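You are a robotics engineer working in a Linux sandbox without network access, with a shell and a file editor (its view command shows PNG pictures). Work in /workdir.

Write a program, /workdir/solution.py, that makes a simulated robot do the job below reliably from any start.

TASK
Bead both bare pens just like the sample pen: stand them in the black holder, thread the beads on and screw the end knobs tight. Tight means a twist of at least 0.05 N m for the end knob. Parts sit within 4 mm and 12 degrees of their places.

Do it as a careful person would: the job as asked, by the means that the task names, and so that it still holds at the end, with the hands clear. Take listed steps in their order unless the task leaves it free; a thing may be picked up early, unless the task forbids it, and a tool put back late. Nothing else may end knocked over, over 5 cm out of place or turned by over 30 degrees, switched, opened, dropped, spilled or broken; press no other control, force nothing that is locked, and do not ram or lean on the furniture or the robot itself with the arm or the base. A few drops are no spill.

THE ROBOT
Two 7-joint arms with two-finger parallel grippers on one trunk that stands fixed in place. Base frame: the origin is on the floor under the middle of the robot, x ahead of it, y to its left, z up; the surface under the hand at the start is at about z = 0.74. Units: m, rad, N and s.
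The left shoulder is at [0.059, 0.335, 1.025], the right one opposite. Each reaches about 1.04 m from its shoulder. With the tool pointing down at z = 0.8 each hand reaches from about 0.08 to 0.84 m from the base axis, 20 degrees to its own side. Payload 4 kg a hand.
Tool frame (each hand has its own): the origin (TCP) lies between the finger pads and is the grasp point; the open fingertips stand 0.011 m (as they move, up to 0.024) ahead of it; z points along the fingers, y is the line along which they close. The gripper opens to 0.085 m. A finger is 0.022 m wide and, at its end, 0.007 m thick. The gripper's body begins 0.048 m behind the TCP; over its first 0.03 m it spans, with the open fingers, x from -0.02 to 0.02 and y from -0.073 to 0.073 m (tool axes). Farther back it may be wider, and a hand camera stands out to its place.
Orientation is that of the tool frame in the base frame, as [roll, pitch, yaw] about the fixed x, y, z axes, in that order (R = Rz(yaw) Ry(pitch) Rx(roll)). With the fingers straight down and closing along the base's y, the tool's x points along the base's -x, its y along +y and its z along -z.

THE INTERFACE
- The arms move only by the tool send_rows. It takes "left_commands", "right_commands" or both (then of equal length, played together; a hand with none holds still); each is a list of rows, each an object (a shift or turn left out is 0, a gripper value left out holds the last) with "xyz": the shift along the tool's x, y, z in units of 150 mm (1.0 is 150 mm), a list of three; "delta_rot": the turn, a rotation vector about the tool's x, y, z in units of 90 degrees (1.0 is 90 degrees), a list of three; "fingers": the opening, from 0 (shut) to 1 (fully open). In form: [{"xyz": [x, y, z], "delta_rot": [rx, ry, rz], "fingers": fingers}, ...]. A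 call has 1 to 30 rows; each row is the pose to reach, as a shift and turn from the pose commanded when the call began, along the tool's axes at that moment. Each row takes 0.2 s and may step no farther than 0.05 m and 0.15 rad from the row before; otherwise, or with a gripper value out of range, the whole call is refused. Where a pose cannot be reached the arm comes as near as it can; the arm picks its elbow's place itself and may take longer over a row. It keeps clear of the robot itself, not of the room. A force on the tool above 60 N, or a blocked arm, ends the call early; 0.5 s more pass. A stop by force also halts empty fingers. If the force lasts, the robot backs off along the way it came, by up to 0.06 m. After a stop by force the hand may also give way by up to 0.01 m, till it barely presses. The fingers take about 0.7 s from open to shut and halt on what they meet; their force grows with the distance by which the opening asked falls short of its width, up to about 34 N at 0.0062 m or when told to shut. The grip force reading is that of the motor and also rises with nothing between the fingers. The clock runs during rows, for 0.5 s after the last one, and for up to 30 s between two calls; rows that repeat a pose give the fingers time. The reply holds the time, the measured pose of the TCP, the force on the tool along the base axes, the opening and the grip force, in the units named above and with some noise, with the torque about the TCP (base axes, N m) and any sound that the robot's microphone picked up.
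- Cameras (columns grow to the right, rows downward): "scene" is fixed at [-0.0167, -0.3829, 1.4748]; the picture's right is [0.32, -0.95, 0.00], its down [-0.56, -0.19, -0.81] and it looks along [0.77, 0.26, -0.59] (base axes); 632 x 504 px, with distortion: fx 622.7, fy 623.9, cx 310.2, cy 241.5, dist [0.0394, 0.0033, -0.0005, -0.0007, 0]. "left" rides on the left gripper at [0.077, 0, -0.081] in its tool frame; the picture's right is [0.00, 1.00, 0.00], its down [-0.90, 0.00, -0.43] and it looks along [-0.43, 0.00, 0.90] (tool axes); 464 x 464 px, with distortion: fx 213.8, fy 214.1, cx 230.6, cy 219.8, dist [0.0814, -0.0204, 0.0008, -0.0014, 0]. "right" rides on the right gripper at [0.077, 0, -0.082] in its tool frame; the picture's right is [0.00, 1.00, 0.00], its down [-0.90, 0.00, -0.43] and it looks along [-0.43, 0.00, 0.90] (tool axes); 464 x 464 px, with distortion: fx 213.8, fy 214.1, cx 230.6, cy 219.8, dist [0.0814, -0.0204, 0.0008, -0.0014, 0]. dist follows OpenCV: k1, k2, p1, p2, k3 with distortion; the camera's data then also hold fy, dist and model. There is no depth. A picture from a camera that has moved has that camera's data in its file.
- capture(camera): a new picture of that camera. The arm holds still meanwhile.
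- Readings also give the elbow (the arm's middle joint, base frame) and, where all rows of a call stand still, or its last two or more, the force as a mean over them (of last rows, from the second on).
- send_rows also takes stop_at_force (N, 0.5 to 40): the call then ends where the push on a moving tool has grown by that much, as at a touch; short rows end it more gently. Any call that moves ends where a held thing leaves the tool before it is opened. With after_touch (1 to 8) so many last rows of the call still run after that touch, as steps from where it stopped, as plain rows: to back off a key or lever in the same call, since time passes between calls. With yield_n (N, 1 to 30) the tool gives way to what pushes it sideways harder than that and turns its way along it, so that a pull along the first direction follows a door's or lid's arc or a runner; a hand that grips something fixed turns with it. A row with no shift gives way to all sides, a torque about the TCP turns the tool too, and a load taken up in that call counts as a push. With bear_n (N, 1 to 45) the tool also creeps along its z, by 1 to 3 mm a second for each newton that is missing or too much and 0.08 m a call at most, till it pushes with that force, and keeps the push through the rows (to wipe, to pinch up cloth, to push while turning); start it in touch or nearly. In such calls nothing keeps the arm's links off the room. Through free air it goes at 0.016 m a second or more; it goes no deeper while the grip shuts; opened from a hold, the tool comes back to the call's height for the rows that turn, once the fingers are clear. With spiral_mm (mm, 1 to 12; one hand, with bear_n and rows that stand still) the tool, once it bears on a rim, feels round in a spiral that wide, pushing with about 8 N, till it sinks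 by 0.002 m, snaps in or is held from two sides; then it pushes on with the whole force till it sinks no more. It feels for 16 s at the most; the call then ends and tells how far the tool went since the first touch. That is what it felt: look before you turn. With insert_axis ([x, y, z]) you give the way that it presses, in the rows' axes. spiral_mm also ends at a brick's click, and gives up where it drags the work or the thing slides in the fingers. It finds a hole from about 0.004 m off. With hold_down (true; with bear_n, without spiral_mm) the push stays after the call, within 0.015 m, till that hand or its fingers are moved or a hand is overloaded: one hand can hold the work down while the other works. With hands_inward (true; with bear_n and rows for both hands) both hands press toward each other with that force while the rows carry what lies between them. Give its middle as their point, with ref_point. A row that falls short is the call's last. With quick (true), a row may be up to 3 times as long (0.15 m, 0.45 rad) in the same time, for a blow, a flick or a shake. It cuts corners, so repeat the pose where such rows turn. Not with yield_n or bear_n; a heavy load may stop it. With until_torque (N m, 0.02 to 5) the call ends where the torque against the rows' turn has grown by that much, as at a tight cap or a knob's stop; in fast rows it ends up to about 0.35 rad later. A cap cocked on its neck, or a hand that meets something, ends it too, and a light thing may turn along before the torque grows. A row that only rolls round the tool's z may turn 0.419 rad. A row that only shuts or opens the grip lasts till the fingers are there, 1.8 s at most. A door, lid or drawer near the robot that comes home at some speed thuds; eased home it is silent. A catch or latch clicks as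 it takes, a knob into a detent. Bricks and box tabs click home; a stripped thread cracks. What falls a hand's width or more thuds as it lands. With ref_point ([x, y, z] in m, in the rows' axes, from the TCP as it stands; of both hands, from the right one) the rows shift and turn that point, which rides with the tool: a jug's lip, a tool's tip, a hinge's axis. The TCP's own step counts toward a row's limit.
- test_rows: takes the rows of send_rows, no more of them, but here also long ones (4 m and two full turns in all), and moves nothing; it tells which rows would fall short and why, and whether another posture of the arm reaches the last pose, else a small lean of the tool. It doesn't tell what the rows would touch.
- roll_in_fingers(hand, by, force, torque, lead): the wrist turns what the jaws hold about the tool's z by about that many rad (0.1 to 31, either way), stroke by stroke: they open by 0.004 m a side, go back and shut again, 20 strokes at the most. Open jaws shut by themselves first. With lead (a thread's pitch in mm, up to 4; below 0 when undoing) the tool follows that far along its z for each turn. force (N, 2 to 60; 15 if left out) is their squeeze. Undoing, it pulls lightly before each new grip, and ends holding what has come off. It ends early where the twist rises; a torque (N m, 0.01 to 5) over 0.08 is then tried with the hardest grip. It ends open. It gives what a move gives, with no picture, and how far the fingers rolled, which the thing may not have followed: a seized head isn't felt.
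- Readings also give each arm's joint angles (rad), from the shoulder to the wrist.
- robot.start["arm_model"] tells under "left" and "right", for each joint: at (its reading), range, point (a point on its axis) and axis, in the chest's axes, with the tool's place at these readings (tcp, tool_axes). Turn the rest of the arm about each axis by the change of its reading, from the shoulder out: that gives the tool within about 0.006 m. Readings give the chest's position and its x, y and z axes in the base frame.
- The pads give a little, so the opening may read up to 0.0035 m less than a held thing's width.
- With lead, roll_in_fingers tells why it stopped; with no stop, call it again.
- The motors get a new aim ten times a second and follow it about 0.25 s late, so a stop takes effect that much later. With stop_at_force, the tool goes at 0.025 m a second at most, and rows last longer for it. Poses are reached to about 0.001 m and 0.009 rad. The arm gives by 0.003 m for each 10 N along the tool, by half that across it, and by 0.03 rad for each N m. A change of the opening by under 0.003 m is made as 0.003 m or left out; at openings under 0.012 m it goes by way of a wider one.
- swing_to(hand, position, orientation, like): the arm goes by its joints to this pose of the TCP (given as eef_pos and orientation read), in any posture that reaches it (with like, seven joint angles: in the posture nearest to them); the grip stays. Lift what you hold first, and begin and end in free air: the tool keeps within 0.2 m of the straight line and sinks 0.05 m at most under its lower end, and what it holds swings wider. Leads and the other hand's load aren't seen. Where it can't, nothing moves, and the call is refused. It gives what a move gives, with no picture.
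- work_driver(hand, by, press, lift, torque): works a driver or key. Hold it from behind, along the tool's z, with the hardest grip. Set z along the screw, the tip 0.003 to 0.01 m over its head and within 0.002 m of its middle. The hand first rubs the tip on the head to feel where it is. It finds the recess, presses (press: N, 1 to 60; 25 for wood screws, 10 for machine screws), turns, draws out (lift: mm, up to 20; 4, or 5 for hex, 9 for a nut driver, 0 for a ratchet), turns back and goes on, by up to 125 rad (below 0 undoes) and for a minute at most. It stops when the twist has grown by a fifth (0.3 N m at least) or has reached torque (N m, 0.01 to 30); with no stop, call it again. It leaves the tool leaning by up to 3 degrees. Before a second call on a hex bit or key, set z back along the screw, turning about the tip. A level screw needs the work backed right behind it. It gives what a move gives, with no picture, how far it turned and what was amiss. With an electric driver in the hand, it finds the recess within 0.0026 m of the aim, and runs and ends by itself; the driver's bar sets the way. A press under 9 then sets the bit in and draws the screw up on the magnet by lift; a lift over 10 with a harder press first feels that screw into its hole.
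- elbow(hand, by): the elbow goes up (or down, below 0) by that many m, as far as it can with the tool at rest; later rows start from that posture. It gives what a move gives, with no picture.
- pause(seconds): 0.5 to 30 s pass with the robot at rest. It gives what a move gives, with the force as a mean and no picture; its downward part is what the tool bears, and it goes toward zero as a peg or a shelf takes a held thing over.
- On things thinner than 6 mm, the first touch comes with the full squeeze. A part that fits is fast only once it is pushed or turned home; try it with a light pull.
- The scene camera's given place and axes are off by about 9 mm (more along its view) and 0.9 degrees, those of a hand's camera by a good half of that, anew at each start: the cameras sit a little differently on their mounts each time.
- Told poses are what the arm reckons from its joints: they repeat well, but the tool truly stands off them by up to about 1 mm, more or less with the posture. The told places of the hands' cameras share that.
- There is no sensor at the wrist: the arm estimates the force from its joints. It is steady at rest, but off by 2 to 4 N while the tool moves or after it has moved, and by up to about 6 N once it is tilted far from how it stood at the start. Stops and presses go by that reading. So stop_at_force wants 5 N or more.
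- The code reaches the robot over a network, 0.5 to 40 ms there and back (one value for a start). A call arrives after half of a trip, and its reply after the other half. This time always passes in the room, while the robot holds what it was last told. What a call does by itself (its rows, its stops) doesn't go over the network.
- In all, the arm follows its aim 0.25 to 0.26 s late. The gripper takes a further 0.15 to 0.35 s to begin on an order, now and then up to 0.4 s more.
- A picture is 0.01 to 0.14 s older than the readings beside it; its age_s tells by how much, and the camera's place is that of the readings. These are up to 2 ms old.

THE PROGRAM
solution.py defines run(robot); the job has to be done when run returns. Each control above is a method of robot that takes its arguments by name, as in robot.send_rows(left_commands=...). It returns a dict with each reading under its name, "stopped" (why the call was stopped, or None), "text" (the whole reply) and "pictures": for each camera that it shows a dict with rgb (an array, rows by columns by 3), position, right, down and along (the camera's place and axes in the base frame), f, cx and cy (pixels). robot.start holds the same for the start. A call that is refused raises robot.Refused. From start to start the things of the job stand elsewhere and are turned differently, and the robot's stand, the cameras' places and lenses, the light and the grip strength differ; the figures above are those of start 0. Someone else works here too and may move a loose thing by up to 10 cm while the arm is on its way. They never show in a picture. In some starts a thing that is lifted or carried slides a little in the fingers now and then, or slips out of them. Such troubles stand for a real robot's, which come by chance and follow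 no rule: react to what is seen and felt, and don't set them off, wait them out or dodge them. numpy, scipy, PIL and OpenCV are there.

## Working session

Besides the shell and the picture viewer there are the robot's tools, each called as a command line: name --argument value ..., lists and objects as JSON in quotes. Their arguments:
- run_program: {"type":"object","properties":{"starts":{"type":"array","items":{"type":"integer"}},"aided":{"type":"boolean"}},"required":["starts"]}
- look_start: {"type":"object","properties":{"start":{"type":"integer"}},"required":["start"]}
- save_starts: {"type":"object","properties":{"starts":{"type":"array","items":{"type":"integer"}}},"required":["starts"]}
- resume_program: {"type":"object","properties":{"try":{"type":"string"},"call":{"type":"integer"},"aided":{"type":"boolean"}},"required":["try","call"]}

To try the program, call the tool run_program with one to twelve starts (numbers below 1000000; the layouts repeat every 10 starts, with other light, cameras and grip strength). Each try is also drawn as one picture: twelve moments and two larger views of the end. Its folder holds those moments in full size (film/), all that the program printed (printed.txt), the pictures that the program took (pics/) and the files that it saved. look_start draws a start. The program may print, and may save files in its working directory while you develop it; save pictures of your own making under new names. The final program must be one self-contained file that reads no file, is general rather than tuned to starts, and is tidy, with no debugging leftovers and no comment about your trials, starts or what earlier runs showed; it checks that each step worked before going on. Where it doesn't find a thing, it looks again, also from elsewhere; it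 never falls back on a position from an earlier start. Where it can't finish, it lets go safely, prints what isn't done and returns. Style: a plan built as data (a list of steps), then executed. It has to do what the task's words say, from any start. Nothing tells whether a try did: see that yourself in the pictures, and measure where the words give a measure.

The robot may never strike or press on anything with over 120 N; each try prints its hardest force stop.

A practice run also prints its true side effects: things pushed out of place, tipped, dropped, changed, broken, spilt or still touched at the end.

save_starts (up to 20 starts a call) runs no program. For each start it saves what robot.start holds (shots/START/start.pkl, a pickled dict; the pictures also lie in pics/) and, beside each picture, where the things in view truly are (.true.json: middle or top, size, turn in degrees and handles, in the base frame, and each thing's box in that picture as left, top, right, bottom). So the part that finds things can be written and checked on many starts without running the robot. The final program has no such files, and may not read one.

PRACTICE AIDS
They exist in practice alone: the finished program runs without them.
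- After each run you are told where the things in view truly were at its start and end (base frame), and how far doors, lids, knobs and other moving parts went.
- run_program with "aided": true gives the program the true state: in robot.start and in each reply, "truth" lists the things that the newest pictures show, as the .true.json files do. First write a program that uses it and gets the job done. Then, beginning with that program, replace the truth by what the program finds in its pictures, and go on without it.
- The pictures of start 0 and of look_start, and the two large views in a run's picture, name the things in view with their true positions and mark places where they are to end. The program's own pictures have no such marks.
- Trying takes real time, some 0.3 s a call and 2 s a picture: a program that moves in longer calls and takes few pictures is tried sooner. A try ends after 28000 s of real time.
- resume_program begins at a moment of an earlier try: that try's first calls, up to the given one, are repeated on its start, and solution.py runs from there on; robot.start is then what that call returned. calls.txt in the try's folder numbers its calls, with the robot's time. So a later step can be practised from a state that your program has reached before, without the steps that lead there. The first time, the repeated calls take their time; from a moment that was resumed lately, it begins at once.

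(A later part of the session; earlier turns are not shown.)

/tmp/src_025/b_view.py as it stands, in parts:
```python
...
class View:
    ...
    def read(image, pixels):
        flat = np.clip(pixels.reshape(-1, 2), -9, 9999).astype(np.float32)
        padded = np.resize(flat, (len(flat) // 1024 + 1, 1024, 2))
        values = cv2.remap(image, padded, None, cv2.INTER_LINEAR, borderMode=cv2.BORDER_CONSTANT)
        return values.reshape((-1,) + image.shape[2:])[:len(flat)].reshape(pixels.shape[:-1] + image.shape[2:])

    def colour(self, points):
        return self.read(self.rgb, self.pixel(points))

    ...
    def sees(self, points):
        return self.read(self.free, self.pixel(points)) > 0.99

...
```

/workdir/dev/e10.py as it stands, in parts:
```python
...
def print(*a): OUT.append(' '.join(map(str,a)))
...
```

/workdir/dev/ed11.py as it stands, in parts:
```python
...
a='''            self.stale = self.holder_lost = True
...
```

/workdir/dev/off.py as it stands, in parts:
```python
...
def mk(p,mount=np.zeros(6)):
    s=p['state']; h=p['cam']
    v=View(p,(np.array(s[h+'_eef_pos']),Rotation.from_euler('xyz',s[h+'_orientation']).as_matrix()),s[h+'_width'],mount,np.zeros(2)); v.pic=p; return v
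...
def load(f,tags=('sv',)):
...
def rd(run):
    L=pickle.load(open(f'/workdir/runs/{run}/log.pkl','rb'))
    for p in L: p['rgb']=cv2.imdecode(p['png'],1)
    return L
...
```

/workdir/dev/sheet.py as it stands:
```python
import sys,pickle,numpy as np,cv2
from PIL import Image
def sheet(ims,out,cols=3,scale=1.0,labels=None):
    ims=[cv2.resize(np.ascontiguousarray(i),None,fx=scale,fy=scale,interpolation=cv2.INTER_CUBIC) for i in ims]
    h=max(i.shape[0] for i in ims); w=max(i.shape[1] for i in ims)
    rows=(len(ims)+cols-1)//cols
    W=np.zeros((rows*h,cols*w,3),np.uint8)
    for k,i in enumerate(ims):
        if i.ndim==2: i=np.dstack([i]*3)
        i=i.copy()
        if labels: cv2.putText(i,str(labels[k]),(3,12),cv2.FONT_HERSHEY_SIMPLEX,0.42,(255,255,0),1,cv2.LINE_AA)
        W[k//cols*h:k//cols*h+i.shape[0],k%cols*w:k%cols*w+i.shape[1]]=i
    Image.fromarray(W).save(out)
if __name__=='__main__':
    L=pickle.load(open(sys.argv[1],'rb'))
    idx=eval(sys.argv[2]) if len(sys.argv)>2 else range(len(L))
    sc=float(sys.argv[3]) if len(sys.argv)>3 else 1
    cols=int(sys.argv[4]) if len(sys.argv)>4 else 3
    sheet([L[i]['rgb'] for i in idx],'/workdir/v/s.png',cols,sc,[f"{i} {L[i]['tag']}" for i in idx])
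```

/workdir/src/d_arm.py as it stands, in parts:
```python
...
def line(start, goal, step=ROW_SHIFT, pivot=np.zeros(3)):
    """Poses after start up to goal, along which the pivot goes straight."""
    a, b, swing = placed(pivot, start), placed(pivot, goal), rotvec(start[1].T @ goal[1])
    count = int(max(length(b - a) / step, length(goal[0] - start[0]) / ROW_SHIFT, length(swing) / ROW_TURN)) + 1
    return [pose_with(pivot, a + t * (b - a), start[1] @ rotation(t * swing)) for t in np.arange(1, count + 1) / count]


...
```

run_program --starts '[10,11,12,13,14,15,16,17,18,19]'

```text
start 10: the program ran to its end; ended at 1292 s after 811 calls; force stops 0; side effects: none; picture: runs/026_start10/film.png
truly, at the start (base frame, m): pen holder middle [0.83, -0.025, 0.77], turned 100.0 degrees; bare pen middle [0.621, -0.008, 0.772], turned -2.0 degrees; purple rhinestone bead middle [0.765, 0.101, 0.756], turned 57.0 degrees; silver spacer middle [0.741, 0.217, 0.761], turned 178.0 degrees; pearl bead middle [0.653, -0.175, 0.761], turned 165.0 degrees; gold spacer middle [0.625, 0.122, 0.761], turned 178.0 degrees; teal rhinestone bead middle [0.611, -0.325, 0.748], turned 110.0 degrees; bare pen middle [0.675, -0.009, 0.772], turned -2.0 degrees; purple rhinestone bead middle [0.616, 0.296, 0.748], turned -53.0 degrees; silver spacer middle [0.727, -0.239, 0.761], turned 178.0 degrees; pearl bead middle [0.722, 0.088, 0.756], turned 131.0 degrees; gold spacer middle [0.671, -0.237, 0.761], turned 178.0 degrees; teal rhinestone bead middle [0.698, 0.177, 0.761], turned 93.0 degrees; end knob middle [0.687, -0.14, 0.761], turned 134.0 degrees; end knob middle [0.546, 0.083, 0.748], turned -150.0 degrees; black rhinestone bead middle [0.617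, -0.138, 0.765], turned 178.0 degrees
truly, at the end (base frame, m): pen holder middle [0.828, -0.022, 0.77], turned 100.0 degrees; bare pen middle [0.835, -0.06, 0.829], turned -97.0 degrees; purple rhinestone bead middle [0.82, 0.019, 0.84], turned -18.0 degrees; silver spacer middle [0.819, 0.019, 0.852], turned 82.0 degrees; pearl bead middle [0.819, 0.02, 0.865], turned 132.0 degrees; gold spacer middle [0.836, -0.059, 0.877], turned 122.0 degrees; teal rhinestone bead middle [0.836, -0.058, 0.889], turned 58.0 degrees; bare pen middle [0.82, 0.018, 0.829], turned -26.0 degrees; purple rhinestone bead middle [0.836, -0.06, 0.84], turned -106.0 degrees; silver spacer middle [0.836, -0.06, 0.852], turned 106.0 degrees; pearl bead middle [0.836, -0.059, 0.865], turned 0.0 degrees; gold spacer middle [0.819, 0.02, 0.877], turned 155.0 degrees; teal rhinestone bead middle [0.819, 0.02, 0.889], turned 17.0 degrees; end knob middle [0.836, -0.058, 0.905], turned 21.0 degrees; end knob middle [0.818, 0.02, 0.905], turned 110.0 degrees; pink rhinestone bead middle [0.684, 0.219, 0.765], turned 178.0 degrees
The sample reads, from the collar up: purple bead, silver spacer, pearl bead, gold spacer, teal bead
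screw the end knob of pen 2 tight: the left arm stopped: stopped in row 6 (left hand): the arm was blocked (upper arm on something outside); the commanded pose is now the measured one
Both pens stand in the holder, beaded like the sample, with their end knobs tight.
real 2626

start 11: the program ran to its end; ended at 606 s after 422 calls; force stops 0; side effects: none; picture: runs/026_start11/film.png
truly, at the start (base frame, m): pen holder middle [0.777, -0.057, 0.77], turned -72.0 degrees; bare pen middle [0.599, -0.083, 0.772], turned 0.0 degrees; purple rhinestone bead middle [0.604, 0.131, 0.761], turned -125.0 degrees; silver spacer middle [0.714, 0.145, 0.761], turned 180.0 degrees; pearl bead middle [0.544, -0.248, 0.748], turned -14.0 degrees; gold spacer middle [0.6, 0.047, 0.761], turned 180.0 degrees; teal rhinestone bead middle [0.62, -0.283, 0.761], turned -122.0 degrees; bare pen middle [0.654, -0.083, 0.772], turned 0.0 degrees; purple rhinestone bead middle [0.576, 0.17, 0.756], turned -117.0 degrees; silver spacer middle [0.712, -0.311, 0.761], turned 180.0 degrees; pearl bead middle [0.662, 0.082, 0.761], turned -87.0 degrees; gold spacer middle [0.655, -0.311, 0.761], turned 180.0 degrees; teal rhinestone bead middle [0.515, -0.015, 0.749], turned 96.0 degrees; end knob middle [0.826, -0.245, 0.756], turned 35.0 degrees; end knob middle [0.55, 0.084, 0.748], turned 172.0 degrees; black rhinestone bead middle [0.599, -0.213, 0.765], turned 180.0 degrees
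truly, at the end (base frame, m): pen holder middle [0.777, -0.058, 0.77], turned -72.0 degrees; bare pen middle [0.789, -0.097, 0.829], turned 17.0 degrees; purple rhinestone bead middle [0.766, -0.019, 0.84], turned -107.0 degrees; silver spacer middle [0.765, -0.02, 0.852], turned 162.0 degrees; pearl bead middle [0.895, 0.084, 0.749], turned -98.0 degrees; teal rhinestone bead middle [0.62, -0.283, 0.761], turned -122.0 degrees; bare pen middle [0.765, -0.019, 0.829], turned 30.0 degrees; purple rhinestone bead middle [0.788, -0.098, 0.84], turned -87.0 degrees; pearl bead middle [0.788, -0.099, 0.865], turned -108.0 degrees; gold spacer middle [0.655, -0.311, 0.761], turned 180.0 degrees; teal rhinestone bead middle [0.787, -0.099, 0.889], turned 142.0 degrees; end knob middle [0.826, -0.245, 0.756], turned 35.0 degrees; end knob middle [0.55, 0.084, 0.748], turned 172.0 degrees; pink rhinestone bead middle [0.657, 0.145, 0.765], turned 180.0 degrees; bead peg plate middle [0.656, -0.262, 0.755], turned -90.0 degrees; bead peg plate middle [0.657, 0.096, 0.755], turned -90.0 degrees
The sample reads, from the collar up: purple bead, silver spacer, pearl bead, gold spacer, teal bead
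thread part 3 onto pen 2: the right arm stopped: stopped in row 12 (right hand): the held thing left the tool; the commanded pose is now the measured one
thread part 3 onto pen 2: there is no room to look from
thread part 3 onto pen 2: there is no room to look from
thread part 3 onto pen 2: there is no room to look from
thread part 3 onto pen 2: there is no room to look from
thread part 3 onto pen 2: there is no room to look from
thread part 3 onto pen 2: there is no room to look from
thread part 3 onto pen 2: there is no room to look from
Not done: thread part 3 onto pen 2; thread part 4 onto pen 2; thread part 5 onto pen 2; put the end knob on pen 1; screw the end knob of pen 1 tight; put the end knob on pen 2; screw the end knob of pen 2 tight; look both pens over
real 569

start 12: the program ran to its end; ended at 1362 s after 828 calls; force stops 0; side effects: none; picture: runs/026_start12/film.png
truly, at the start (base frame, m): pen holder middle [0.83, -0.041, 0.77], turned 2.0 degrees; bare pen middle [0.595, -0.025, 0.772], turned 0.0 degrees; purple rhinestone bead middle [0.691, 0.131, 0.761], turned -88.0 degrees; silver spacer middle [0.709, 0.203, 0.761], turned 180.0 degrees; pearl bead middle [0.61, -0.314, 0.748], turned 144.0 degrees; gold spacer middle [0.595, 0.105, 0.761], turned 180.0 degrees; teal rhinestone bead middle [0.633, -0.152, 0.761], turned -102.0 degrees; bare pen middle [0.65, -0.025, 0.772], turned 0.0 degrees; purple rhinestone bead middle [0.661, 0.32, 0.748], turned -6.0 degrees; silver spacer middle [0.709, -0.253, 0.761], turned 180.0 degrees; pearl bead middle [0.621, 0.101, 0.762], turned 107.0 degrees; gold spacer middle [0.652, -0.253, 0.761], turned 180.0 degrees; teal rhinestone bead middle [0.678, 0.056, 0.756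], turned 23.0 degrees; end knob middle [0.771, -0.204, 0.756], turned 52.0 degrees; end knob middle [0.538, 0.211, 0.748], turned 2.0 degrees; black rhinestone bead middle [0.595, -0.155, 0.765], turned 180.0 degrees
truly, at the end (base frame, m): pen holder middle [0.794, -0.04, 0.77], turned 3.0 degrees; bare pen middle [0.753, -0.041, 0.829], turned -58.0 degrees; purple rhinestone bead middle [0.834, -0.039, 0.84], turned -152.0 degrees; silver spacer middle [0.753, -0.04, 0.852], turned 61.0 degrees; pearl bead middle [0.834, -0.04, 0.865], turned 75.0 degrees; gold spacer middle [0.753, -0.039, 0.877], turned 65.0 degrees; teal rhinestone bead middle [0.834, -0.04, 0.889], turned -153.0 degrees; bare pen middle [0.834, -0.039, 0.829], turned 5.0 degrees; purple rhinestone bead middle [0.753, -0.04, 0.84], turned -132.0 degrees; silver spacer middle [0.834, -0.04, 0.852], turned 119.0 degrees; pearl bead middle [0.752, -0.039, 0.864], turned -32.0 degrees; gold spacer middle [0.834, -0.04, 0.877], turned 119.0 degrees; teal rhinestone bead middle [0.752, -0.039, 0.889], turned -98.0 degrees; end knob middle [0.834, -0.04, 0.905], turned -72.0 degrees; end knob middle [0.752, -0.039, 0.905], turned 161.0 degrees; pink rhinestone bead middle [0.652, 0.203, 0.765], turned -180.0 degrees
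The sample reads, from the collar up: purple bead, silver spacer, pearl bead, gold spacer, teal bead
thread part 5 onto pen 1: the teal bead is no longer where it was
Both pens stand in the holder, beaded like the sample, with their end knobs tight.
real 2542

start 13: the program ran to its end; ended at 1375 s after 820 calls; force stops 0; side effects: none; picture: runs/026_start13/film.png
truly, at the start (base frame, m): pen holder middle [0.754, 0.042, 0.77], turned 73.0 degrees; bare pen middle [0.586, 0.024, 0.772], turned -3.0 degrees; purple rhinestone bead middle [0.631, 0.202, 0.761], turned -169.0 degrees; silver spacer middle [0.711, 0.247, 0.761], turned 177.0 degrees; pearl bead middle [0.535, -0.223, 0.756], turned 64.0 degrees; gold spacer middle [0.592, 0.154, 0.761], turned 177.0 degrees; teal rhinestone bead middle [0.68, -0.293, 0.748], turned -161.0 degrees; bare pen middle [0.641, 0.022, 0.772], turned -3.0 degrees; purple rhinestone bead middle [0.544, 0.285, 0.748], turned 78.0 degrees; silver spacer middle [0.689, -0.209, 0.761], turned 177.0 degrees; pearl bead middle [0.661, 0.176, 0.762], turned -9.0 degrees; gold spacer middle [0.632, -0.206, 0.761], turned 177.0 degrees; teal rhinestone bead middle [0.709, 0.198, 0.765], turned 177.0 degrees; end knob middle [0.664, -0.084, 0.756], turned 13.0 degrees; end knob middle [0.507, 0.077, 0.748], turned -89.0 degrees; pink rhinestone bead middle [0.654, 0.249, 0.765], turned 177.0 degrees
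truly, at the end (base frame, m): pen holder middle [0.753, 0.044, 0.77], turned 73.0 degrees; bare pen middle [0.743, 0.007, 0.829], turned -38.0 degrees; purple rhinestone bead middle [0.764, 0.083, 0.84], turned 128.0 degrees; silver spacer middle [0.744, 0.007, 0.852], turned 97.0 degrees; pearl bead middle [0.763, 0.084, 0.864], turned -60.0 degrees; gold spacer middle [0.745, 0.008, 0.877], turned 109.0 degrees; teal rhinestone bead middle [0.745, 0.008, 0.889], turned 154.0 degrees; bare pen middle [0.764, 0.083, 0.829], turned -91.0 degrees; purple rhinestone bead middle [0.744, 0.007, 0.84], turned 15.0 degrees; silver spacer middle [0.764, 0.084, 0.852], turned 74.0 degrees; pearl bead middle [0.744, 0.008, 0.865], turned -169.0 degrees; gold spacer middle [0.763, 0.085, 0.877], turned 122.0 degrees; teal rhinestone bead middle [0.763, 0.085, 0.889], turned 55.0 degrees; end knob middle [0.763, 0.085, 0.905], turned -72.0 degrees; end knob middle [0.745, 0.008, 0.905], turned 79.0 degrees; pink rhinestone bead middle [0.654, 0.25, 0.765], turned 177.0 degrees
The sample reads, from the collar up: purple bead, silver spacer, pearl bead, gold spacer, teal bead
put the end knob on pen 2: the end knob is no longer where it was
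Both pens stand in the holder, beaded like the sample, with their end knobs tight.
real 2479

start 14: the program ran to its end; ended at 1368 s after 811 calls; force stops 0; side effects: none; picture: runs/026_start14/film.png
truly, at the start (base frame, m): pen holder middle [0.806, -0.051, 0.77], turned -107.0 degrees; bare pen middle [0.601, -0.041, 0.772], turned 0.0 degrees; purple rhinestone bead middle [0.664, 0.12, 0.762], turned 150.0 degrees; silver spacer middle [0.714, 0.188, 0.761], turned -180.0 degrees; pearl bead middle [0.658, -0.35, 0.748], turned 142.0 degrees; gold spacer middle [0.601, 0.089, 0.761], turned -180.0 degrees; teal rhinestone bead middle [0.546, -0.218, 0.748], turned -19.0 degrees; bare pen middle [0.656, -0.041, 0.772], turned 0.0 degrees; purple rhinestone bead middle [0.582, 0.264, 0.748], turned 159.0 degrees; silver spacer middle [0.716, -0.268, 0.761], turned -180.0 degrees; pearl bead middle [0.712, 0.045, 0.756], turned 63.0 degrees; gold spacer middle [0.659, -0.268, 0.761], turned -180.0 degrees; teal rhinestone bead middle [0.679, 0.135, 0.761], turned -75.0 degrees; end knob middle [0.774, -0.191, 0.756], turned 78.0 degrees; end knob middle [0.544, 0.19, 0.748], turned 137.0 degrees; pink rhinestone bead middle [0.657, 0.188, 0.765], turned -180.0 degrees
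truly, at the end (base frame, m): pen holder middle [0.804, -0.052, 0.77], turned -107.0 degrees; bare pen middle [0.793, -0.092, 0.829], turned -134.0 degrees; purple rhinestone bead middle [0.816, -0.016, 0.84], turned 7.0 degrees; silver spacer middle [0.816, -0.016, 0.852], turned 106.0 degrees; pearl bead middle [0.817, -0.016, 0.865], turned 72.0 degrees; gold spacer middle [0.817, -0.017, 0.877], turned 112.0 degrees; teal rhinestone bead middle [0.794, -0.094, 0.889], turned -85.0 degrees; bare pen middle [0.816, -0.015, 0.829], turned -55.0 degrees; purple rhinestone bead middle [0.794, -0.092, 0.84], turned 60.0 degrees; silver spacer middle [0.794, -0.093, 0.852], turned 100.0 degrees; pearl bead middle [0.794, -0.094, 0.865], turned -36.0 degrees; gold spacer middle [0.794, -0.094, 0.877], turned 97.0 degrees; teal rhinestone bead middle [0.817, -0.017, 0.889], turned -153.0 degrees; end knob middle [0.818, -0.017, 0.905], turned -62.0 degrees; end knob middle [0.795, -0.094, 0.905], turned -57.0 degrees; pink rhinestone bead middle [0.657, 0.187, 0.765], turned -180.0 degrees
The sample reads, from the collar up: purple bead, silver spacer, pearl bead, gold spacer, teal bead
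Both pens stand in the holder, beaded like the sample, with their end knobs tight.
real 2706

start 15: the program ran to its end; ended at 2070 s after 1259 calls; force stops 0; side effects: none; picture: runs/026_start15/film.png
truly, at the start (base frame, m): pen holder middle [0.813, -0.1, 0.77], turned 172.0 degrees; bare pen middle [0.589, -0.093, 0.772], turned -10.0 degrees; purple rhinestone bead middle [0.671, 0.05, 0.761], turned 52.0 degrees; silver spacer middle [0.74, 0.112, 0.761], turned 170.0 degrees; pearl bead middle [0.491, -0.287, 0.749], turned -105.0 degrees; gold spacer middle [0.611, 0.035, 0.761], turned 170.0 degrees; teal rhinestone bead middle [0.601, -0.3, 0.762], turned 127.0 degrees; bare pen middle [0.643, -0.102, 0.772], turned -10.0 degrees; purple rhinestone bead middle [0.626, 0.203, 0.748], turned -104.0 degrees; silver spacer middle [0.662, -0.337, 0.761], turned 170.0 degrees; pearl bead middle [0.622, 0.113, 0.762], turned 169.0 degrees; gold spacer middle [0.605, -0.327, 0.761], turned 170.0 degrees; teal rhinestone bead middle [0.716, 0.049, 0.761], turned -171.0 degrees; end knob middle [0.772, -0.214, 0.756], turned -99.0 degrees; end knob middle [0.55, 0.077, 0.748], turned 127.0 degrees; black rhinestone bead middle [0.566, -0.221, 0.765], turned 170.0 degrees
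truly, at the end (base frame, m): pen holder middle [0.776, -0.093, 0.77], turned 172.0 degrees; bare pen middle [0.736, -0.087, 0.829], turned -159.0 degrees; purple rhinestone bead middle [0.815, -0.099, 0.84], turned -153.0 degrees; silver spacer middle [0.736, -0.087, 0.852], turned 107.0 degrees; pearl bead middle [0.815, -0.099, 0.865], turned -71.0 degrees; gold spacer middle [0.735, -0.087, 0.877], turned 59.0 degrees; teal rhinestone bead middle [0.815, -0.099, 0.889], turned 82.0 degrees; bare pen middle [0.815, -0.099, 0.829], turned 41.0 degrees; purple rhinestone bead middle [0.735, -0.087, 0.84], turned 144.0 degrees; silver spacer middle [0.815, -0.099, 0.852], turned -153.0 degrees; pearl bead middle [0.736, -0.087, 0.865], turned -6.0 degrees; gold spacer middle [0.815, -0.099, 0.877], turned 73.0 degrees; teal rhinestone bead middle [0.736, -0.087, 0.889], turned 92.0 degrees; end knob middle [0.815, -0.099, 0.905], turned -167.0 degrees; end knob middle [0.736, -0.087, 0.905], turned -16.0 degrees; door lever middle [0.339, 0.572, 1.021], turned to -0.0 degrees (shut 0.0, open 40.0)
truly, parts that move: door lever turns from 0 (shut) to 40 (open) degrees: -0 at the start, -0 to -0 on the way, -0 at the end
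The sample reads, from the collar up: purple bead, silver spacer, pearl bead, gold spacer, teal bead
thread part 1 onto pen 2: the purple bead is no longer where it was
put the end knob on pen 2: the end knob is no longer where it was
put the end knob on pen 2: the end knob is no longer where it was
put the end knob on pen 2: the end knob is no longer where it was
put the end knob on pen 2: the end knob is no longer where it was
put the end knob on pen 2: the end knob is no longer where it was
put the end knob on pen 2: the end knob is no longer where it was
put the end knob on pen 2: the end knob is no longer where it was
Both pens stand in the holder, beaded like the sample, with their end knobs tight.
real 3034

start 16: the program ran to its end; ended at 1291 s after 743 calls; force stops 0; side effects: none; picture: runs/026_start16/film.png
truly, at the start (base frame, m): pen holder middle [0.812, 0.113, 0.77], turned -170.0 degrees; bare pen middle [0.586, 0.066, 0.772], turned -2.0 degrees; purple rhinestone bead middle [0.688, 0.153, 0.756], turned -176.0 degrees; silver spacer middle [0.707, 0.291, 0.761], turned 178.0 degrees; pearl bead middle [0.621, -0.038, 0.756], turned 152.0 degrees; gold spacer middle [0.59, 0.196, 0.761], turned 178.0 degrees; teal rhinestone bead middle [0.676, -0.232, 0.748], turned -44.0 degrees; bare pen middle [0.64, 0.065, 0.772], turned -2.0 degrees; purple rhinestone bead middle [0.608, 0.358, 0.748], turned 121.0 degrees; silver spacer middle [0.692, -0.165, 0.761], turned 178.0 degrees; pearl bead middle [0.647, 0.194, 0.765], turned 178.0 degrees; gold spacer middle [0.635, -0.163, 0.761], turned 178.0 degrees; teal rhinestone bead middle [0.685, 0.236, 0.761], turned -75.0 degrees; end knob middle [0.785, -0.036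, 0.756], turned -3.0 degrees; end knob middle [0.535, 0.132, 0.748], turned 22.0 degrees; black rhinestone bead middle [0.581, -0.064, 0.765], turned 178.0 degrees
truly, at the end (base frame, m): pen holder middle [0.777, 0.112, 0.77], turned -172.0 degrees; bare pen middle [0.739, 0.107, 0.829], turned -138.0 degrees; purple rhinestone bead middle [0.816, 0.119, 0.84], turned 124.0 degrees; silver spacer middle [0.74, 0.107, 0.852], turned 52.0 degrees; pearl bead middle [0.817, 0.119, 0.865], turned 136.0 degrees; gold spacer middle [0.741, 0.107, 0.877], turned 50.0 degrees; teal rhinestone bead middle [0.742, 0.107, 0.889], turned -139.0 degrees; bare pen middle [0.817, 0.119, 0.829], turned -40.0 degrees; purple rhinestone bead middle [0.74, 0.107, 0.84], turned -21.0 degrees; silver spacer middle [0.816, 0.119, 0.852], turned 65.0 degrees; pearl bead middle [0.741, 0.107, 0.865], turned 51.0 degrees; gold spacer middle [0.817, 0.12, 0.877], turned 76.0 degrees; teal rhinestone bead middle [0.817, 0.12, 0.889], turned 129.0 degrees; end knob middle [0.742, 0.108, 0.905], turned -153.0 degrees; end knob middle [0.817, 0.121, 0.905], turned -169.0 degrees; pink rhinestone bead middle [0.651, 0.292, 0.765], turned 178.0 degrees
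The sample reads, from the collar up: purple bead, silver spacer, pearl bead, gold spacer, teal bead
look both pens over: the beads on the pen cannot be told apart
Both pens stand in the holder, beaded like the sample, with their end knobs tight.
real 2325

start 17: the program ran to its end; ended at 1711 s after 982 calls; force stops 0; side effects: none; picture: runs/026_start17/film.png
truly, at the start (base frame, m): pen holder middle [0.802, -0.049, 0.77], turned -179.0 degrees; bare pen middle [0.611, -0.082, 0.772], turned 2.0 degrees; purple rhinestone bead middle [0.726, -0.016, 0.757], turned -176.0 degrees; silver spacer middle [0.716, 0.151, 0.761], turned -178.0 degrees; pearl bead middle [0.577, -0.19, 0.756], turned 178.0 degrees; gold spacer middle [0.606, 0.048, 0.761], turned -178.0 degrees; teal rhinestone bead middle [0.539, -0.265, 0.748], turned 82.0 degrees; bare pen middle [0.666, -0.079, 0.772], turned 2.0 degrees; purple rhinestone bead middle [0.597, 0.271, 0.748], turned 4.0 degrees; silver spacer middle [0.735, -0.305, 0.761], turned -178.0 degrees; pearl bead middle [0.648, 0.015, 0.757], turned 0.0 degrees; gold spacer middle [0.678, -0.307, 0.761], turned -178.0 degrees; teal rhinestone bead middle [0.672, 0.079, 0.761], turned 31.0 degrees; end knob middle [0.693, -0.207, 0.761], turned 52.0 degrees; end knob middle [0.543, 0.029, 0.748], turned 157.0 degrees; pink rhinestone bead middle [0.659, 0.148, 0.765], turned -178.0 degrees
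truly, at the end (base frame, m): pen holder middle [0.791, -0.047, 0.77], turned -179.0 degrees; bare pen middle [0.749, -0.047, 0.829], turned -58.0 degrees; purple rhinestone bead middle [0.83, -0.046, 0.84], turned 103.0 degrees; silver spacer middle [0.748, -0.046, 0.852], turned 75.0 degrees; pearl bead middle [0.831, -0.046, 0.865], turned 78.0 degrees; gold spacer middle [0.748, -0.046, 0.877], turned 102.0 degrees; teal rhinestone bead middle [0.747, -0.046, 0.889], turned -12.0 degrees; bare pen middle [0.831, -0.046, 0.829], turned -1.0 degrees; purple rhinestone bead middle [0.749, -0.047, 0.84], turned -108.0 degrees; silver spacer middle [0.831, -0.046, 0.852], turned 103.0 degrees; pearl bead middle [0.748, -0.046, 0.865], turned -108.0 degrees; gold spacer middle [0.831, -0.046, 0.877], turned 121.0 degrees; teal rhinestone bead middle [0.831, -0.046, 0.889], turned -50.0 degrees; end knob middle [0.746, -0.046, 0.905], turned -70.0 degrees; end knob middle [0.831, -0.046, 0.905], turned 15.0 degrees; pink rhinestone bead middle [0.658, 0.149, 0.765], turned -178.0 degrees
The sample reads, from the collar up: purple bead, silver spacer, pearl bead, gold spacer, teal bead
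thread part 3 onto pen 1: the pearl bead is no longer where it was
thread part 1 onto pen 2: the purple bead is no longer where it was
Both pens stand in the holder, beaded like the sample, with their end knobs tight.
real 2868

start 18: the program ran to its end; ended at 1791 s after 1097 calls; force stops 0; side effects: none; picture: runs/026_start18/film.png
truly, at the start (base frame, m): pen holder middle [0.794, -0.075, 0.77], turned 102.0 degrees; bare pen middle [0.595, -0.075, 0.772], turned 0.0 degrees; purple rhinestone bead middle [0.707, -0.032, 0.756], turned 135.0 degrees; silver spacer middle [0.709, 0.153, 0.761], turned 180.0 degrees; pearl bead middle [0.615, -0.357, 0.748], turned -177.0 degrees; gold spacer middle [0.595, 0.055, 0.761], turned 180.0 degrees; teal rhinestone bead middle [0.573, -0.346, 0.748], turned 131.0 degrees; bare pen middle [0.65, -0.075, 0.772], turned 0.0 degrees; purple rhinestone bead middle [0.604, 0.205, 0.748], turned -93.0 degrees; silver spacer middle [0.709, -0.303, 0.761], turned 180.0 degrees; pearl bead middle [0.631, 0.048, 0.761], turned -92.0 degrees; gold spacer middle [0.652, -0.303, 0.761], turned 180.0 degrees; teal rhinestone bead middle [0.687, 0.066, 0.761], turned -94.0 degrees; end knob middle [0.703, -0.265, 0.761], turned -118.0 degrees; end knob middle [0.569, 0.111, 0.756], turned 159.0 degrees; pink rhinestone bead middle [0.652, 0.153, 0.765], turned 180.0 degrees
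truly, at the end (base frame, m): pen holder middle [0.791, -0.075, 0.77], turned 101.0 degrees; bare pen middle [0.8, -0.115, 0.829], turned -75.0 degrees; purple rhinestone bead middle [0.783, -0.035, 0.84], turned 74.0 degrees; silver spacer middle [0.8, -0.115, 0.852], turned 105.0 degrees; pearl bead middle [0.783, -0.034, 0.865], turned 64.0 degrees; gold spacer middle [0.783, -0.034, 0.877], turned 105.0 degrees; teal rhinestone bead middle [0.801, -0.116, 0.889], turned 173.0 degrees; bare pen middle [0.783, -0.035, 0.829], turned -42.0 degrees; purple rhinestone bead middle [0.8, -0.115, 0.84], turned -77.0 degrees; silver spacer middle [0.783, -0.035, 0.852], turned 114.0 degrees; pearl bead middle [0.8, -0.115, 0.865], turned -175.0 degrees; gold spacer middle [0.8, -0.115, 0.877], turned 107.0 degrees; teal rhinestone bead middle [0.783, -0.034, 0.889], turned 175.0 degrees; end knob middle [0.8, -0.116, 0.905], turned 148.0 degrees; end knob middle [0.783, -0.034, 0.905], turned -22.0 degrees; bead peg plate middle [0.651, -0.254, 0.755], turned -90.0 degrees
The sample reads, from the collar up: purple bead, silver spacer, pearl bead, gold spacer, teal bead
put the end knob on pen 1: the fingers shut to 17.5 mm on what should be 15.8 mm
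put the end knob on pen 1: the fingers shut to 18.0 mm on what should be 15.8 mm
put the end knob on pen 1: the fingers shut to 18.0 mm on what should be 15.8 mm
put the end knob on pen 1: the fingers shut to 18.0 mm on what should be 15.8 mm
put the end knob on pen 1: the fingers shut to 18.4 mm on what should be 15.8 mm
Both pens stand in the holder, beaded like the sample, with their end knobs tight.
real 3066

start 19: the program ran to its end; ended at 1324 s after 802 calls; force stops 0; side effects: none; picture: runs/026_start19/film.png
truly, at the start (base frame, m): pen holder middle [0.812, 0.082, 0.77], turned 42.0 degrees; bare pen middle [0.595, 0.075, 0.772], turned 0.0 degrees; purple rhinestone bead middle [0.699, 0.19, 0.761], turned 102.0 degrees; silver spacer middle [0.709, 0.303, 0.761], turned 180.0 degrees; pearl bead middle [0.535, -0.047, 0.748], turned -91.0 degrees; gold spacer middle [0.595, 0.205, 0.761], turned 180.0 degrees; teal rhinestone bead middle [0.66, -0.239, 0.748], turned -151.0 degrees; bare pen middle [0.65, 0.075, 0.772], turned 0.0 degrees; purple rhinestone bead middle [0.554, 0.368, 0.748], turned -80.0 degrees; silver spacer middle [0.709, -0.153, 0.761], turned 180.0 degrees; pearl bead middle [0.652, 0.205, 0.765], turned 180.0 degrees; gold spacer middle [0.652, -0.153, 0.761], turned 180.0 degrees; teal rhinestone bead middle [0.709, 0.254, 0.765], turned 180.0 degrees; end knob middle [0.814, -0.049, 0.756], turned 23.0 degrees; end knob middle [0.537, 0.297, 0.748], turned 127.0 degrees; pink rhinestone bead middle [0.652, 0.303, 0.765], turned 180.0 degrees
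truly, at the end (base frame, m): pen holder middle [0.788, 0.08, 0.77], turned 35.0 degrees; bare pen middle [0.757, 0.058, 0.829], turned -91.0 degrees; purple rhinestone bead middle [0.82, 0.104, 0.84], turned 101.0 degrees; silver spacer middle [0.758, 0.059, 0.852], turned 8.0 degrees; pearl bead middle [0.82, 0.105, 0.865], turned -160.0 degrees; gold spacer middle [0.82, 0.105, 0.877], turned 106.0 degrees; teal rhinestone bead middle [0.76, 0.06, 0.889], turned 87.0 degrees; bare pen middle [0.82, 0.104, 0.829], turned -82.0 degrees; purple rhinestone bead middle [0.757, 0.059, 0.84], turned 117.0 degrees; silver spacer middle [0.82, 0.104, 0.852], turned 151.0 degrees; pearl bead middle [0.759, 0.059, 0.865], turned 21.0 degrees; gold spacer middle [0.759, 0.059, 0.877], turned 55.0 degrees; teal rhinestone bead middle [0.82, 0.106, 0.889], turned 117.0 degrees; end knob middle [0.819, 0.106, 0.905], turned -61.0 degrees; end knob middle [0.759, 0.06, 0.905], turned 83.0 degrees; pink rhinestone bead middle [0.652, 0.303, 0.765], turned 180.0 degrees
The sample reads, from the collar up: purple bead, silver spacer, pearl bead, gold spacer, teal bead
Both pens stand in the holder, beaded like the sample, with their end knobs tight.
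real 2454
```

```bash
cd /workdir && grep -n -B6 -A6 "TROUBLE" runs/026_start10/notes.txt | cut -c1-260; cat dev/calls.py
```

```text
215-1218.6 #247 stroke 5.74 0.906 0.016 0.0109
216-1225.3 #248 stroke 5.91 0.9 0.0157 0.0109
217-1232.4 #249 stroke 6.11 0.88 0.0157 0.0109
218-1239.1 #250 stroke 6.28 0.429 0.0157 0.0109
219-1246.6 #251 stroke 6.48 0.307 0.016 0.0109
220-1264.7 #251 STOPPED stopped in row 6 (left hand): the arm was blocked (upper arm on something outside); the commanded pose is now the measured one
221:1264.7 #251 TROUBLE the left arm stopped: stopped in row 6 (left hand): the arm was blocked (upper arm on something outside); the commanded pose is now the measured one carry_out/call/screw_tight/park/travel/send
222-1272.1 #251 STEP look both pens over
223-1278.2 #253 order 0.221 1.52
224-1289.0 #255 order 0.323 1.72
import sys,pickle,numpy as np
np.set_printoptions(precision=3,suppress=True,linewidth=200)
def show(run,h,t0,t1,text=False):
    s,C=pickle.load(open(f'/workdir/runs/{run}/calls.pkl','rb'))
    for c,k,r in C:
        if 'clock' in r and t0<=r['clock']<=t1 and (h+'_commands' in k or k.get('hand')==h):
            print(r['clock'],c,len(k.get(h+'_commands',[])),r[h+'_eef_pos'],np.round(np.degrees(r[h+'_orientation'])),np.round(np.degrees(r[h+'_joint angles'])),r[h+'_width'],np.round(r[h+'_elbow'],2),(r['stopped'] or '')[:60],[l[:150] for l in r['text'].split('\n') if not l.startswith(('left_','right_','clock','chest','stopped'))] if text else '')
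if __name__=='__main__': show(sys.argv[1],sys.argv[2],float(sys.argv[3]),float(sys.argv[4]),len(sys.argv)>5)
```

View /workdir/runs/026_start10/film.png

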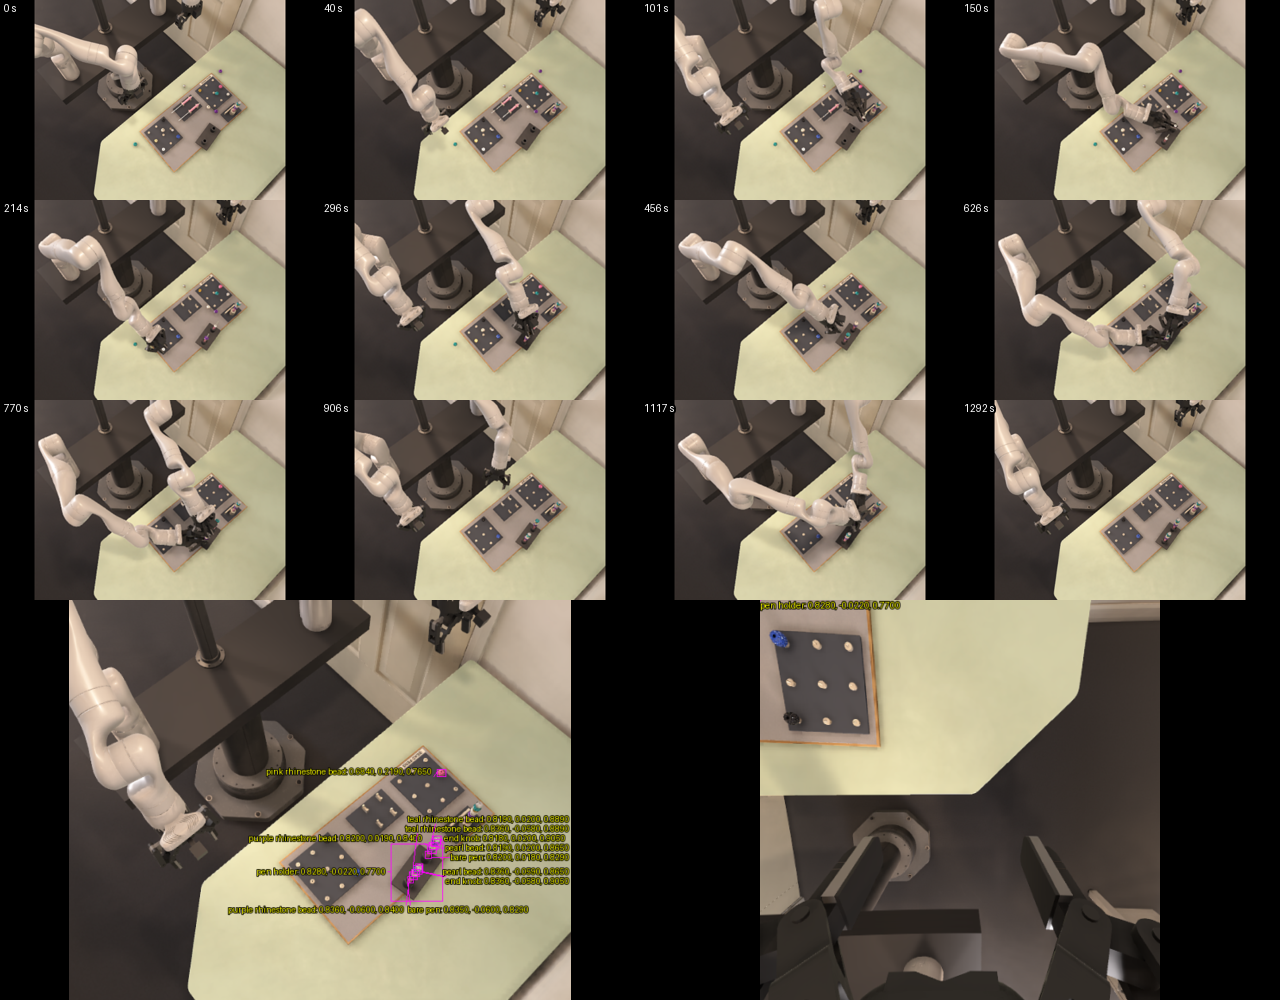

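```bash
cd /workdir && python3 dev/calls.py 026_start10 left 1246 1273 | cut -c1-230; python3 - <<'E'
import pickle,numpy as np
for s in range(10,20):
    st,C=pickle.load(open(f'/workdir/runs/026_start{s}/calls.pkl','rb')); L=pickle.load(open(f'/workdir/runs/026_start{s}/log.pkl','rb')); b=L[-1]['board']
    E=np.array([r['left_elbow'] for c,k,r in C if 'left_elbow' in r]); i=np.argsort(-E[:,1])[:1]
    print(s,np.round(b[0][:2],3),round(b[1]),'max elbow',np.round(E[i],3).tolist(),'rel %.3f'%(E[i[0],1]-b[0][1]),'elbow calls',sum(c=='elbow' for c,k,r in C), 'short',sum('out of reach' in r['text'] for c,k,r in C))
E
```

```text
1254.2 send_rows 1 [0.8118, 0.0288, 0.8174] [-180.  -72.  -50.] [  1.  70. -12.  77.  61. -43. -24.] 0.0323 [0.45 0.33 1.17]  
1256.1 send_rows 3 [0.7842, 0.0573, 0.816] [-180.  -72.  -50.] [ -2.  68. -12.  84.  60. -47. -19.] 0.0323 [0.45 0.35 1.18]  
1260.8 send_rows 19 [0.7731, 0.3201, 0.9563] [ 11. -65. 151.] [-22.  76. -19.  97.  39. -98.   6.] 0.0323 [0.44 0.49 1.12]  
1262.1 elbow 0 [0.7731, 0.319, 0.9561] [ 11. -66. 151.] [ -12.   74.   -4.   98.   28. -105.   -6.] 0.0323 [0.46 0.42 1.14]  
1264.7 send_rows 30 [0.7011, 0.3371, 0.9507] [ 12. -65. 158.] [ -26.   79.  -23.  112.   38. -110.   21.] 0.0323 [0.43 0.52 1.11] stopped in row 6 (left hand): the arm was blocked (upper arm 
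1265.8 elbow 0 [0.7012, 0.3368, 0.9511] [ 12. -65. 158.] [ -20.   77.  -15.  112.   32. -115.   14.] 0.0323 [0.44 0.48 1.12]  
1266.5 send_rows 1 [0.7011, 0.337, 0.9506] [ 12. -65. 158.] [ -20.   77.  -16.  112.   32. -115.   14.] 0.0323 [0.44 0.48 1.12]  
1270.8 send_rows 12 [0.5287, 0.3827, 1.0023] [178. -29.   0.] [-61.  17. -61. 113.  22.  30. -12.] 0.0323 [0.11 0.44 1.43]  
1272.1 send_rows 4 [0.5, 0.3897, 1.0101] [-180.  -15.    0.] [-53.  19. -56. 102.  19.  53. -10.] 0.0323 [0.13 0.44 1.43]  
10 [ 0.715 -0.01 ] -2 max elbow [[0.429, 0.516, 1.106]] rel 0.526 elbow calls 3 short 3
11 [ 0.695 -0.083] 0 max elbow [[0.378, 0.392, 1.293]] rel 0.475 elbow calls 0 short 0
12 [ 0.69  -0.025] 0 max elbow [[0.448, 0.485, 1.071]] rel 0.510 elbow calls 0 short 0
13 [0.681 0.02 ] -3 max elbow [[0.404, 0.546, 1.134]] rel 0.526 elbow calls 1 short 1
14 [ 0.696 -0.041] 0 max elbow [[0.358, 0.458, 1.293]] rel 0.499 elbow calls 0 short 0
15 [ 0.683 -0.109] -10 max elbow [[0.453, 0.397, 1.161]] rel 0.506 elbow calls 1 short 1
16 [0.681 0.062] -2 max elbow [[0.373, 0.545, 1.207]] rel 0.483 elbow calls 0 short 0
17 [ 0.706 -0.078] 2 max elbow [[0.358, 0.434, 1.303]] rel 0.512 elbow calls 4 short 4
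18 [ 0.689 -0.075] 0 max elbow [[0.42, 0.428, 1.219]] rel 0.503 elbow calls 2 short 2
19 [0.69  0.075] 0 max elbow [[0.351, 0.582, 1.195]] rel 0.507 elbow calls 3 short 3
```

```bash
cd /workdir && python3 - <<'E'
exec(open('/workdir/dev/off.py').read())
for s in range(10):
    L=pickle.load(open(f'/workdir/runs/025_start{s}/log.pkl','rb')); b=L[-1]['board']
    print(s,np.round(b[0][:2],3),round(b[1]),{(x['name'],tuple(x['centre'])) for p in L for x in p['state'].get('truth',[]) if 'door' in x['name']})
st,C=pickle.load(open('/workdir/runs/026_start10/calls.pkl','rb'))
print([r['text'][:330] for c,k,r in C if 1260<r.get('clock',0)<1265][-1]); print([ (r['text'][:200]) for c,k,r in C if c=='elbow'][0])
L=rd('026_start10'); ims=[st['pictures']['scene']['rgb'][:464,:,::-1]]+[L[i]['rgb'][...,::-1] for i in (0,9)]
cv2.imwrite('v/a.png',np.hstack(ims))
E
```

```text
0 [ 0.716 -0.01 ] -2 set()
1 [ 0.695 -0.083] 0 set()
2 [ 0.69  -0.025] 0 set()
3 [0.682 0.021] -3 set()
4 [ 0.696 -0.039] 0 set()
5 [ 0.682 -0.109] -10 {('door lever', (0.339, 0.572, 1.021))}
6 [0.681 0.063] -2 set()
7 [ 0.705 -0.077] 2 set()
8 [ 0.69  -0.076] 0 set()
9 [0.69  0.075] 0 set()
clock: 1264.7
left_eef_pos: [0.7011, 0.3371, 0.9507]
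left_orientation: [0.208, -1.137, 2.766]
left_ft_force: [-2.5, 0.8, -2.2]
left_wrist_torque: [-0.01, -0.45, -0.24]
left_width: 0.0323
left_grasp_force: 0.0
left_joint angles: [-0.454, 1.382, -0.405, 1.955, 0.661, -1.92, 0.367]
left_elbow: [0.4289, 0.5161, 1.1059]
right_eef_pos
clock: 990.7
left_eef_pos: [0.8086, 0.0961, 0.9495]
left_orientation: [-2.95, -1.182, -0.946]
left_ft_force: [0.5, 0.0, -1.4]
left_wrist_torque: [-0.16, -0.3, -0.02]
left_width: 0.0323
left_grasp_forc
```

View /workdir/v/a.png

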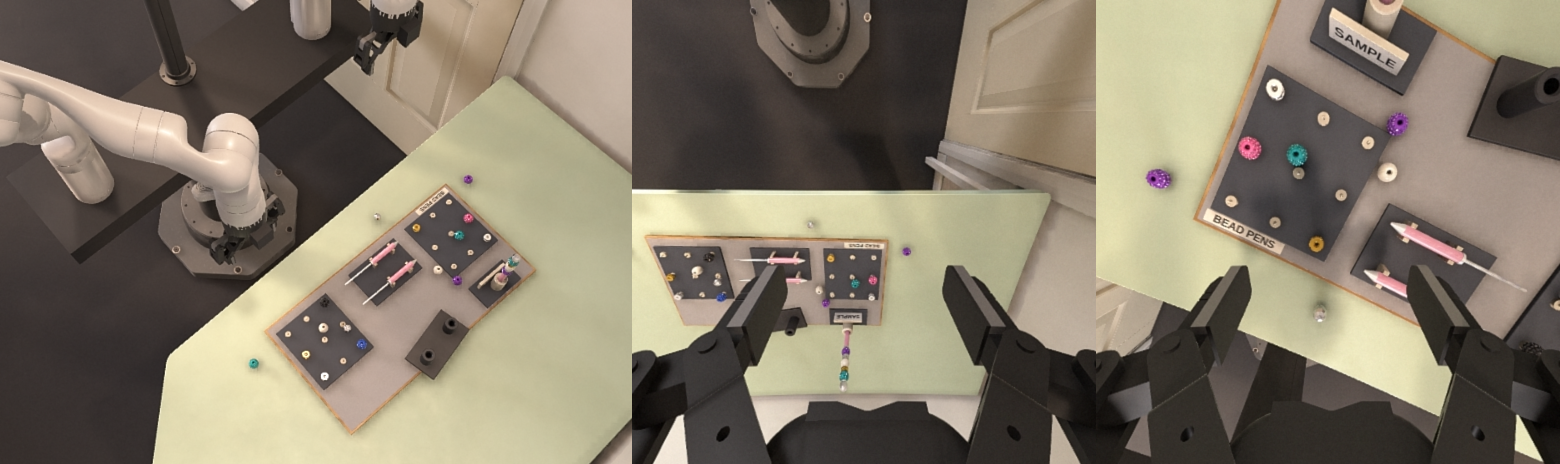

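```bash
cd /workdir && cat > dev/t42.py <<'E'
exec(open('/workdir/dev/off.py').read())
T=[]
for s in range(10,20):
    L=pickle.load(open(f'/workdir/runs/026_start{s}/log.pkl','rb')); b=L[-1]['board']; m=next(p for p in L[25:] if p['cam']=='left')['mount']
    xs,ys=np.arange(.40,.75,.002),np.arange(.40,.85,.002); P=np.stack(np.meshgrid(xs,ys,[.74],indexing='ij'),-1)[:,:,0]
    V=[]
    for p in L[:11]:
        if p['cam']=='left': p['rgb']=cv2.imdecode(p['png'],1); V.append(mk(p,m))
    v=max(V,key=lambda v: v.sees(P).sum()); im=np.ascontiguousarray(v.colour(P).astype(np.uint8)[::-1,::-1,::-1])
    for y in (.5,.6,.7,.8): j=len(ys)-1-int((y-.4)/.002); cv2.line(im,(j,0),(j,12),(0,0,255),1)
    j=len(ys)-1-int((b[0][1]+.6-.4)/.002); cv2.line(im,(j,0),(j,170),(255,0,0),1)
    cv2.putText(im,f'{s} by{b[0][1]:.2f}',(110,165),0,.45,(0,0,255),1); T.append(im)
cv2.imwrite('v/a.png',np.vstack([np.hstack(T[:5]),np.hstack(T[5:])]))
E
python3 dev/t42.py
```

```text
(no output)
```

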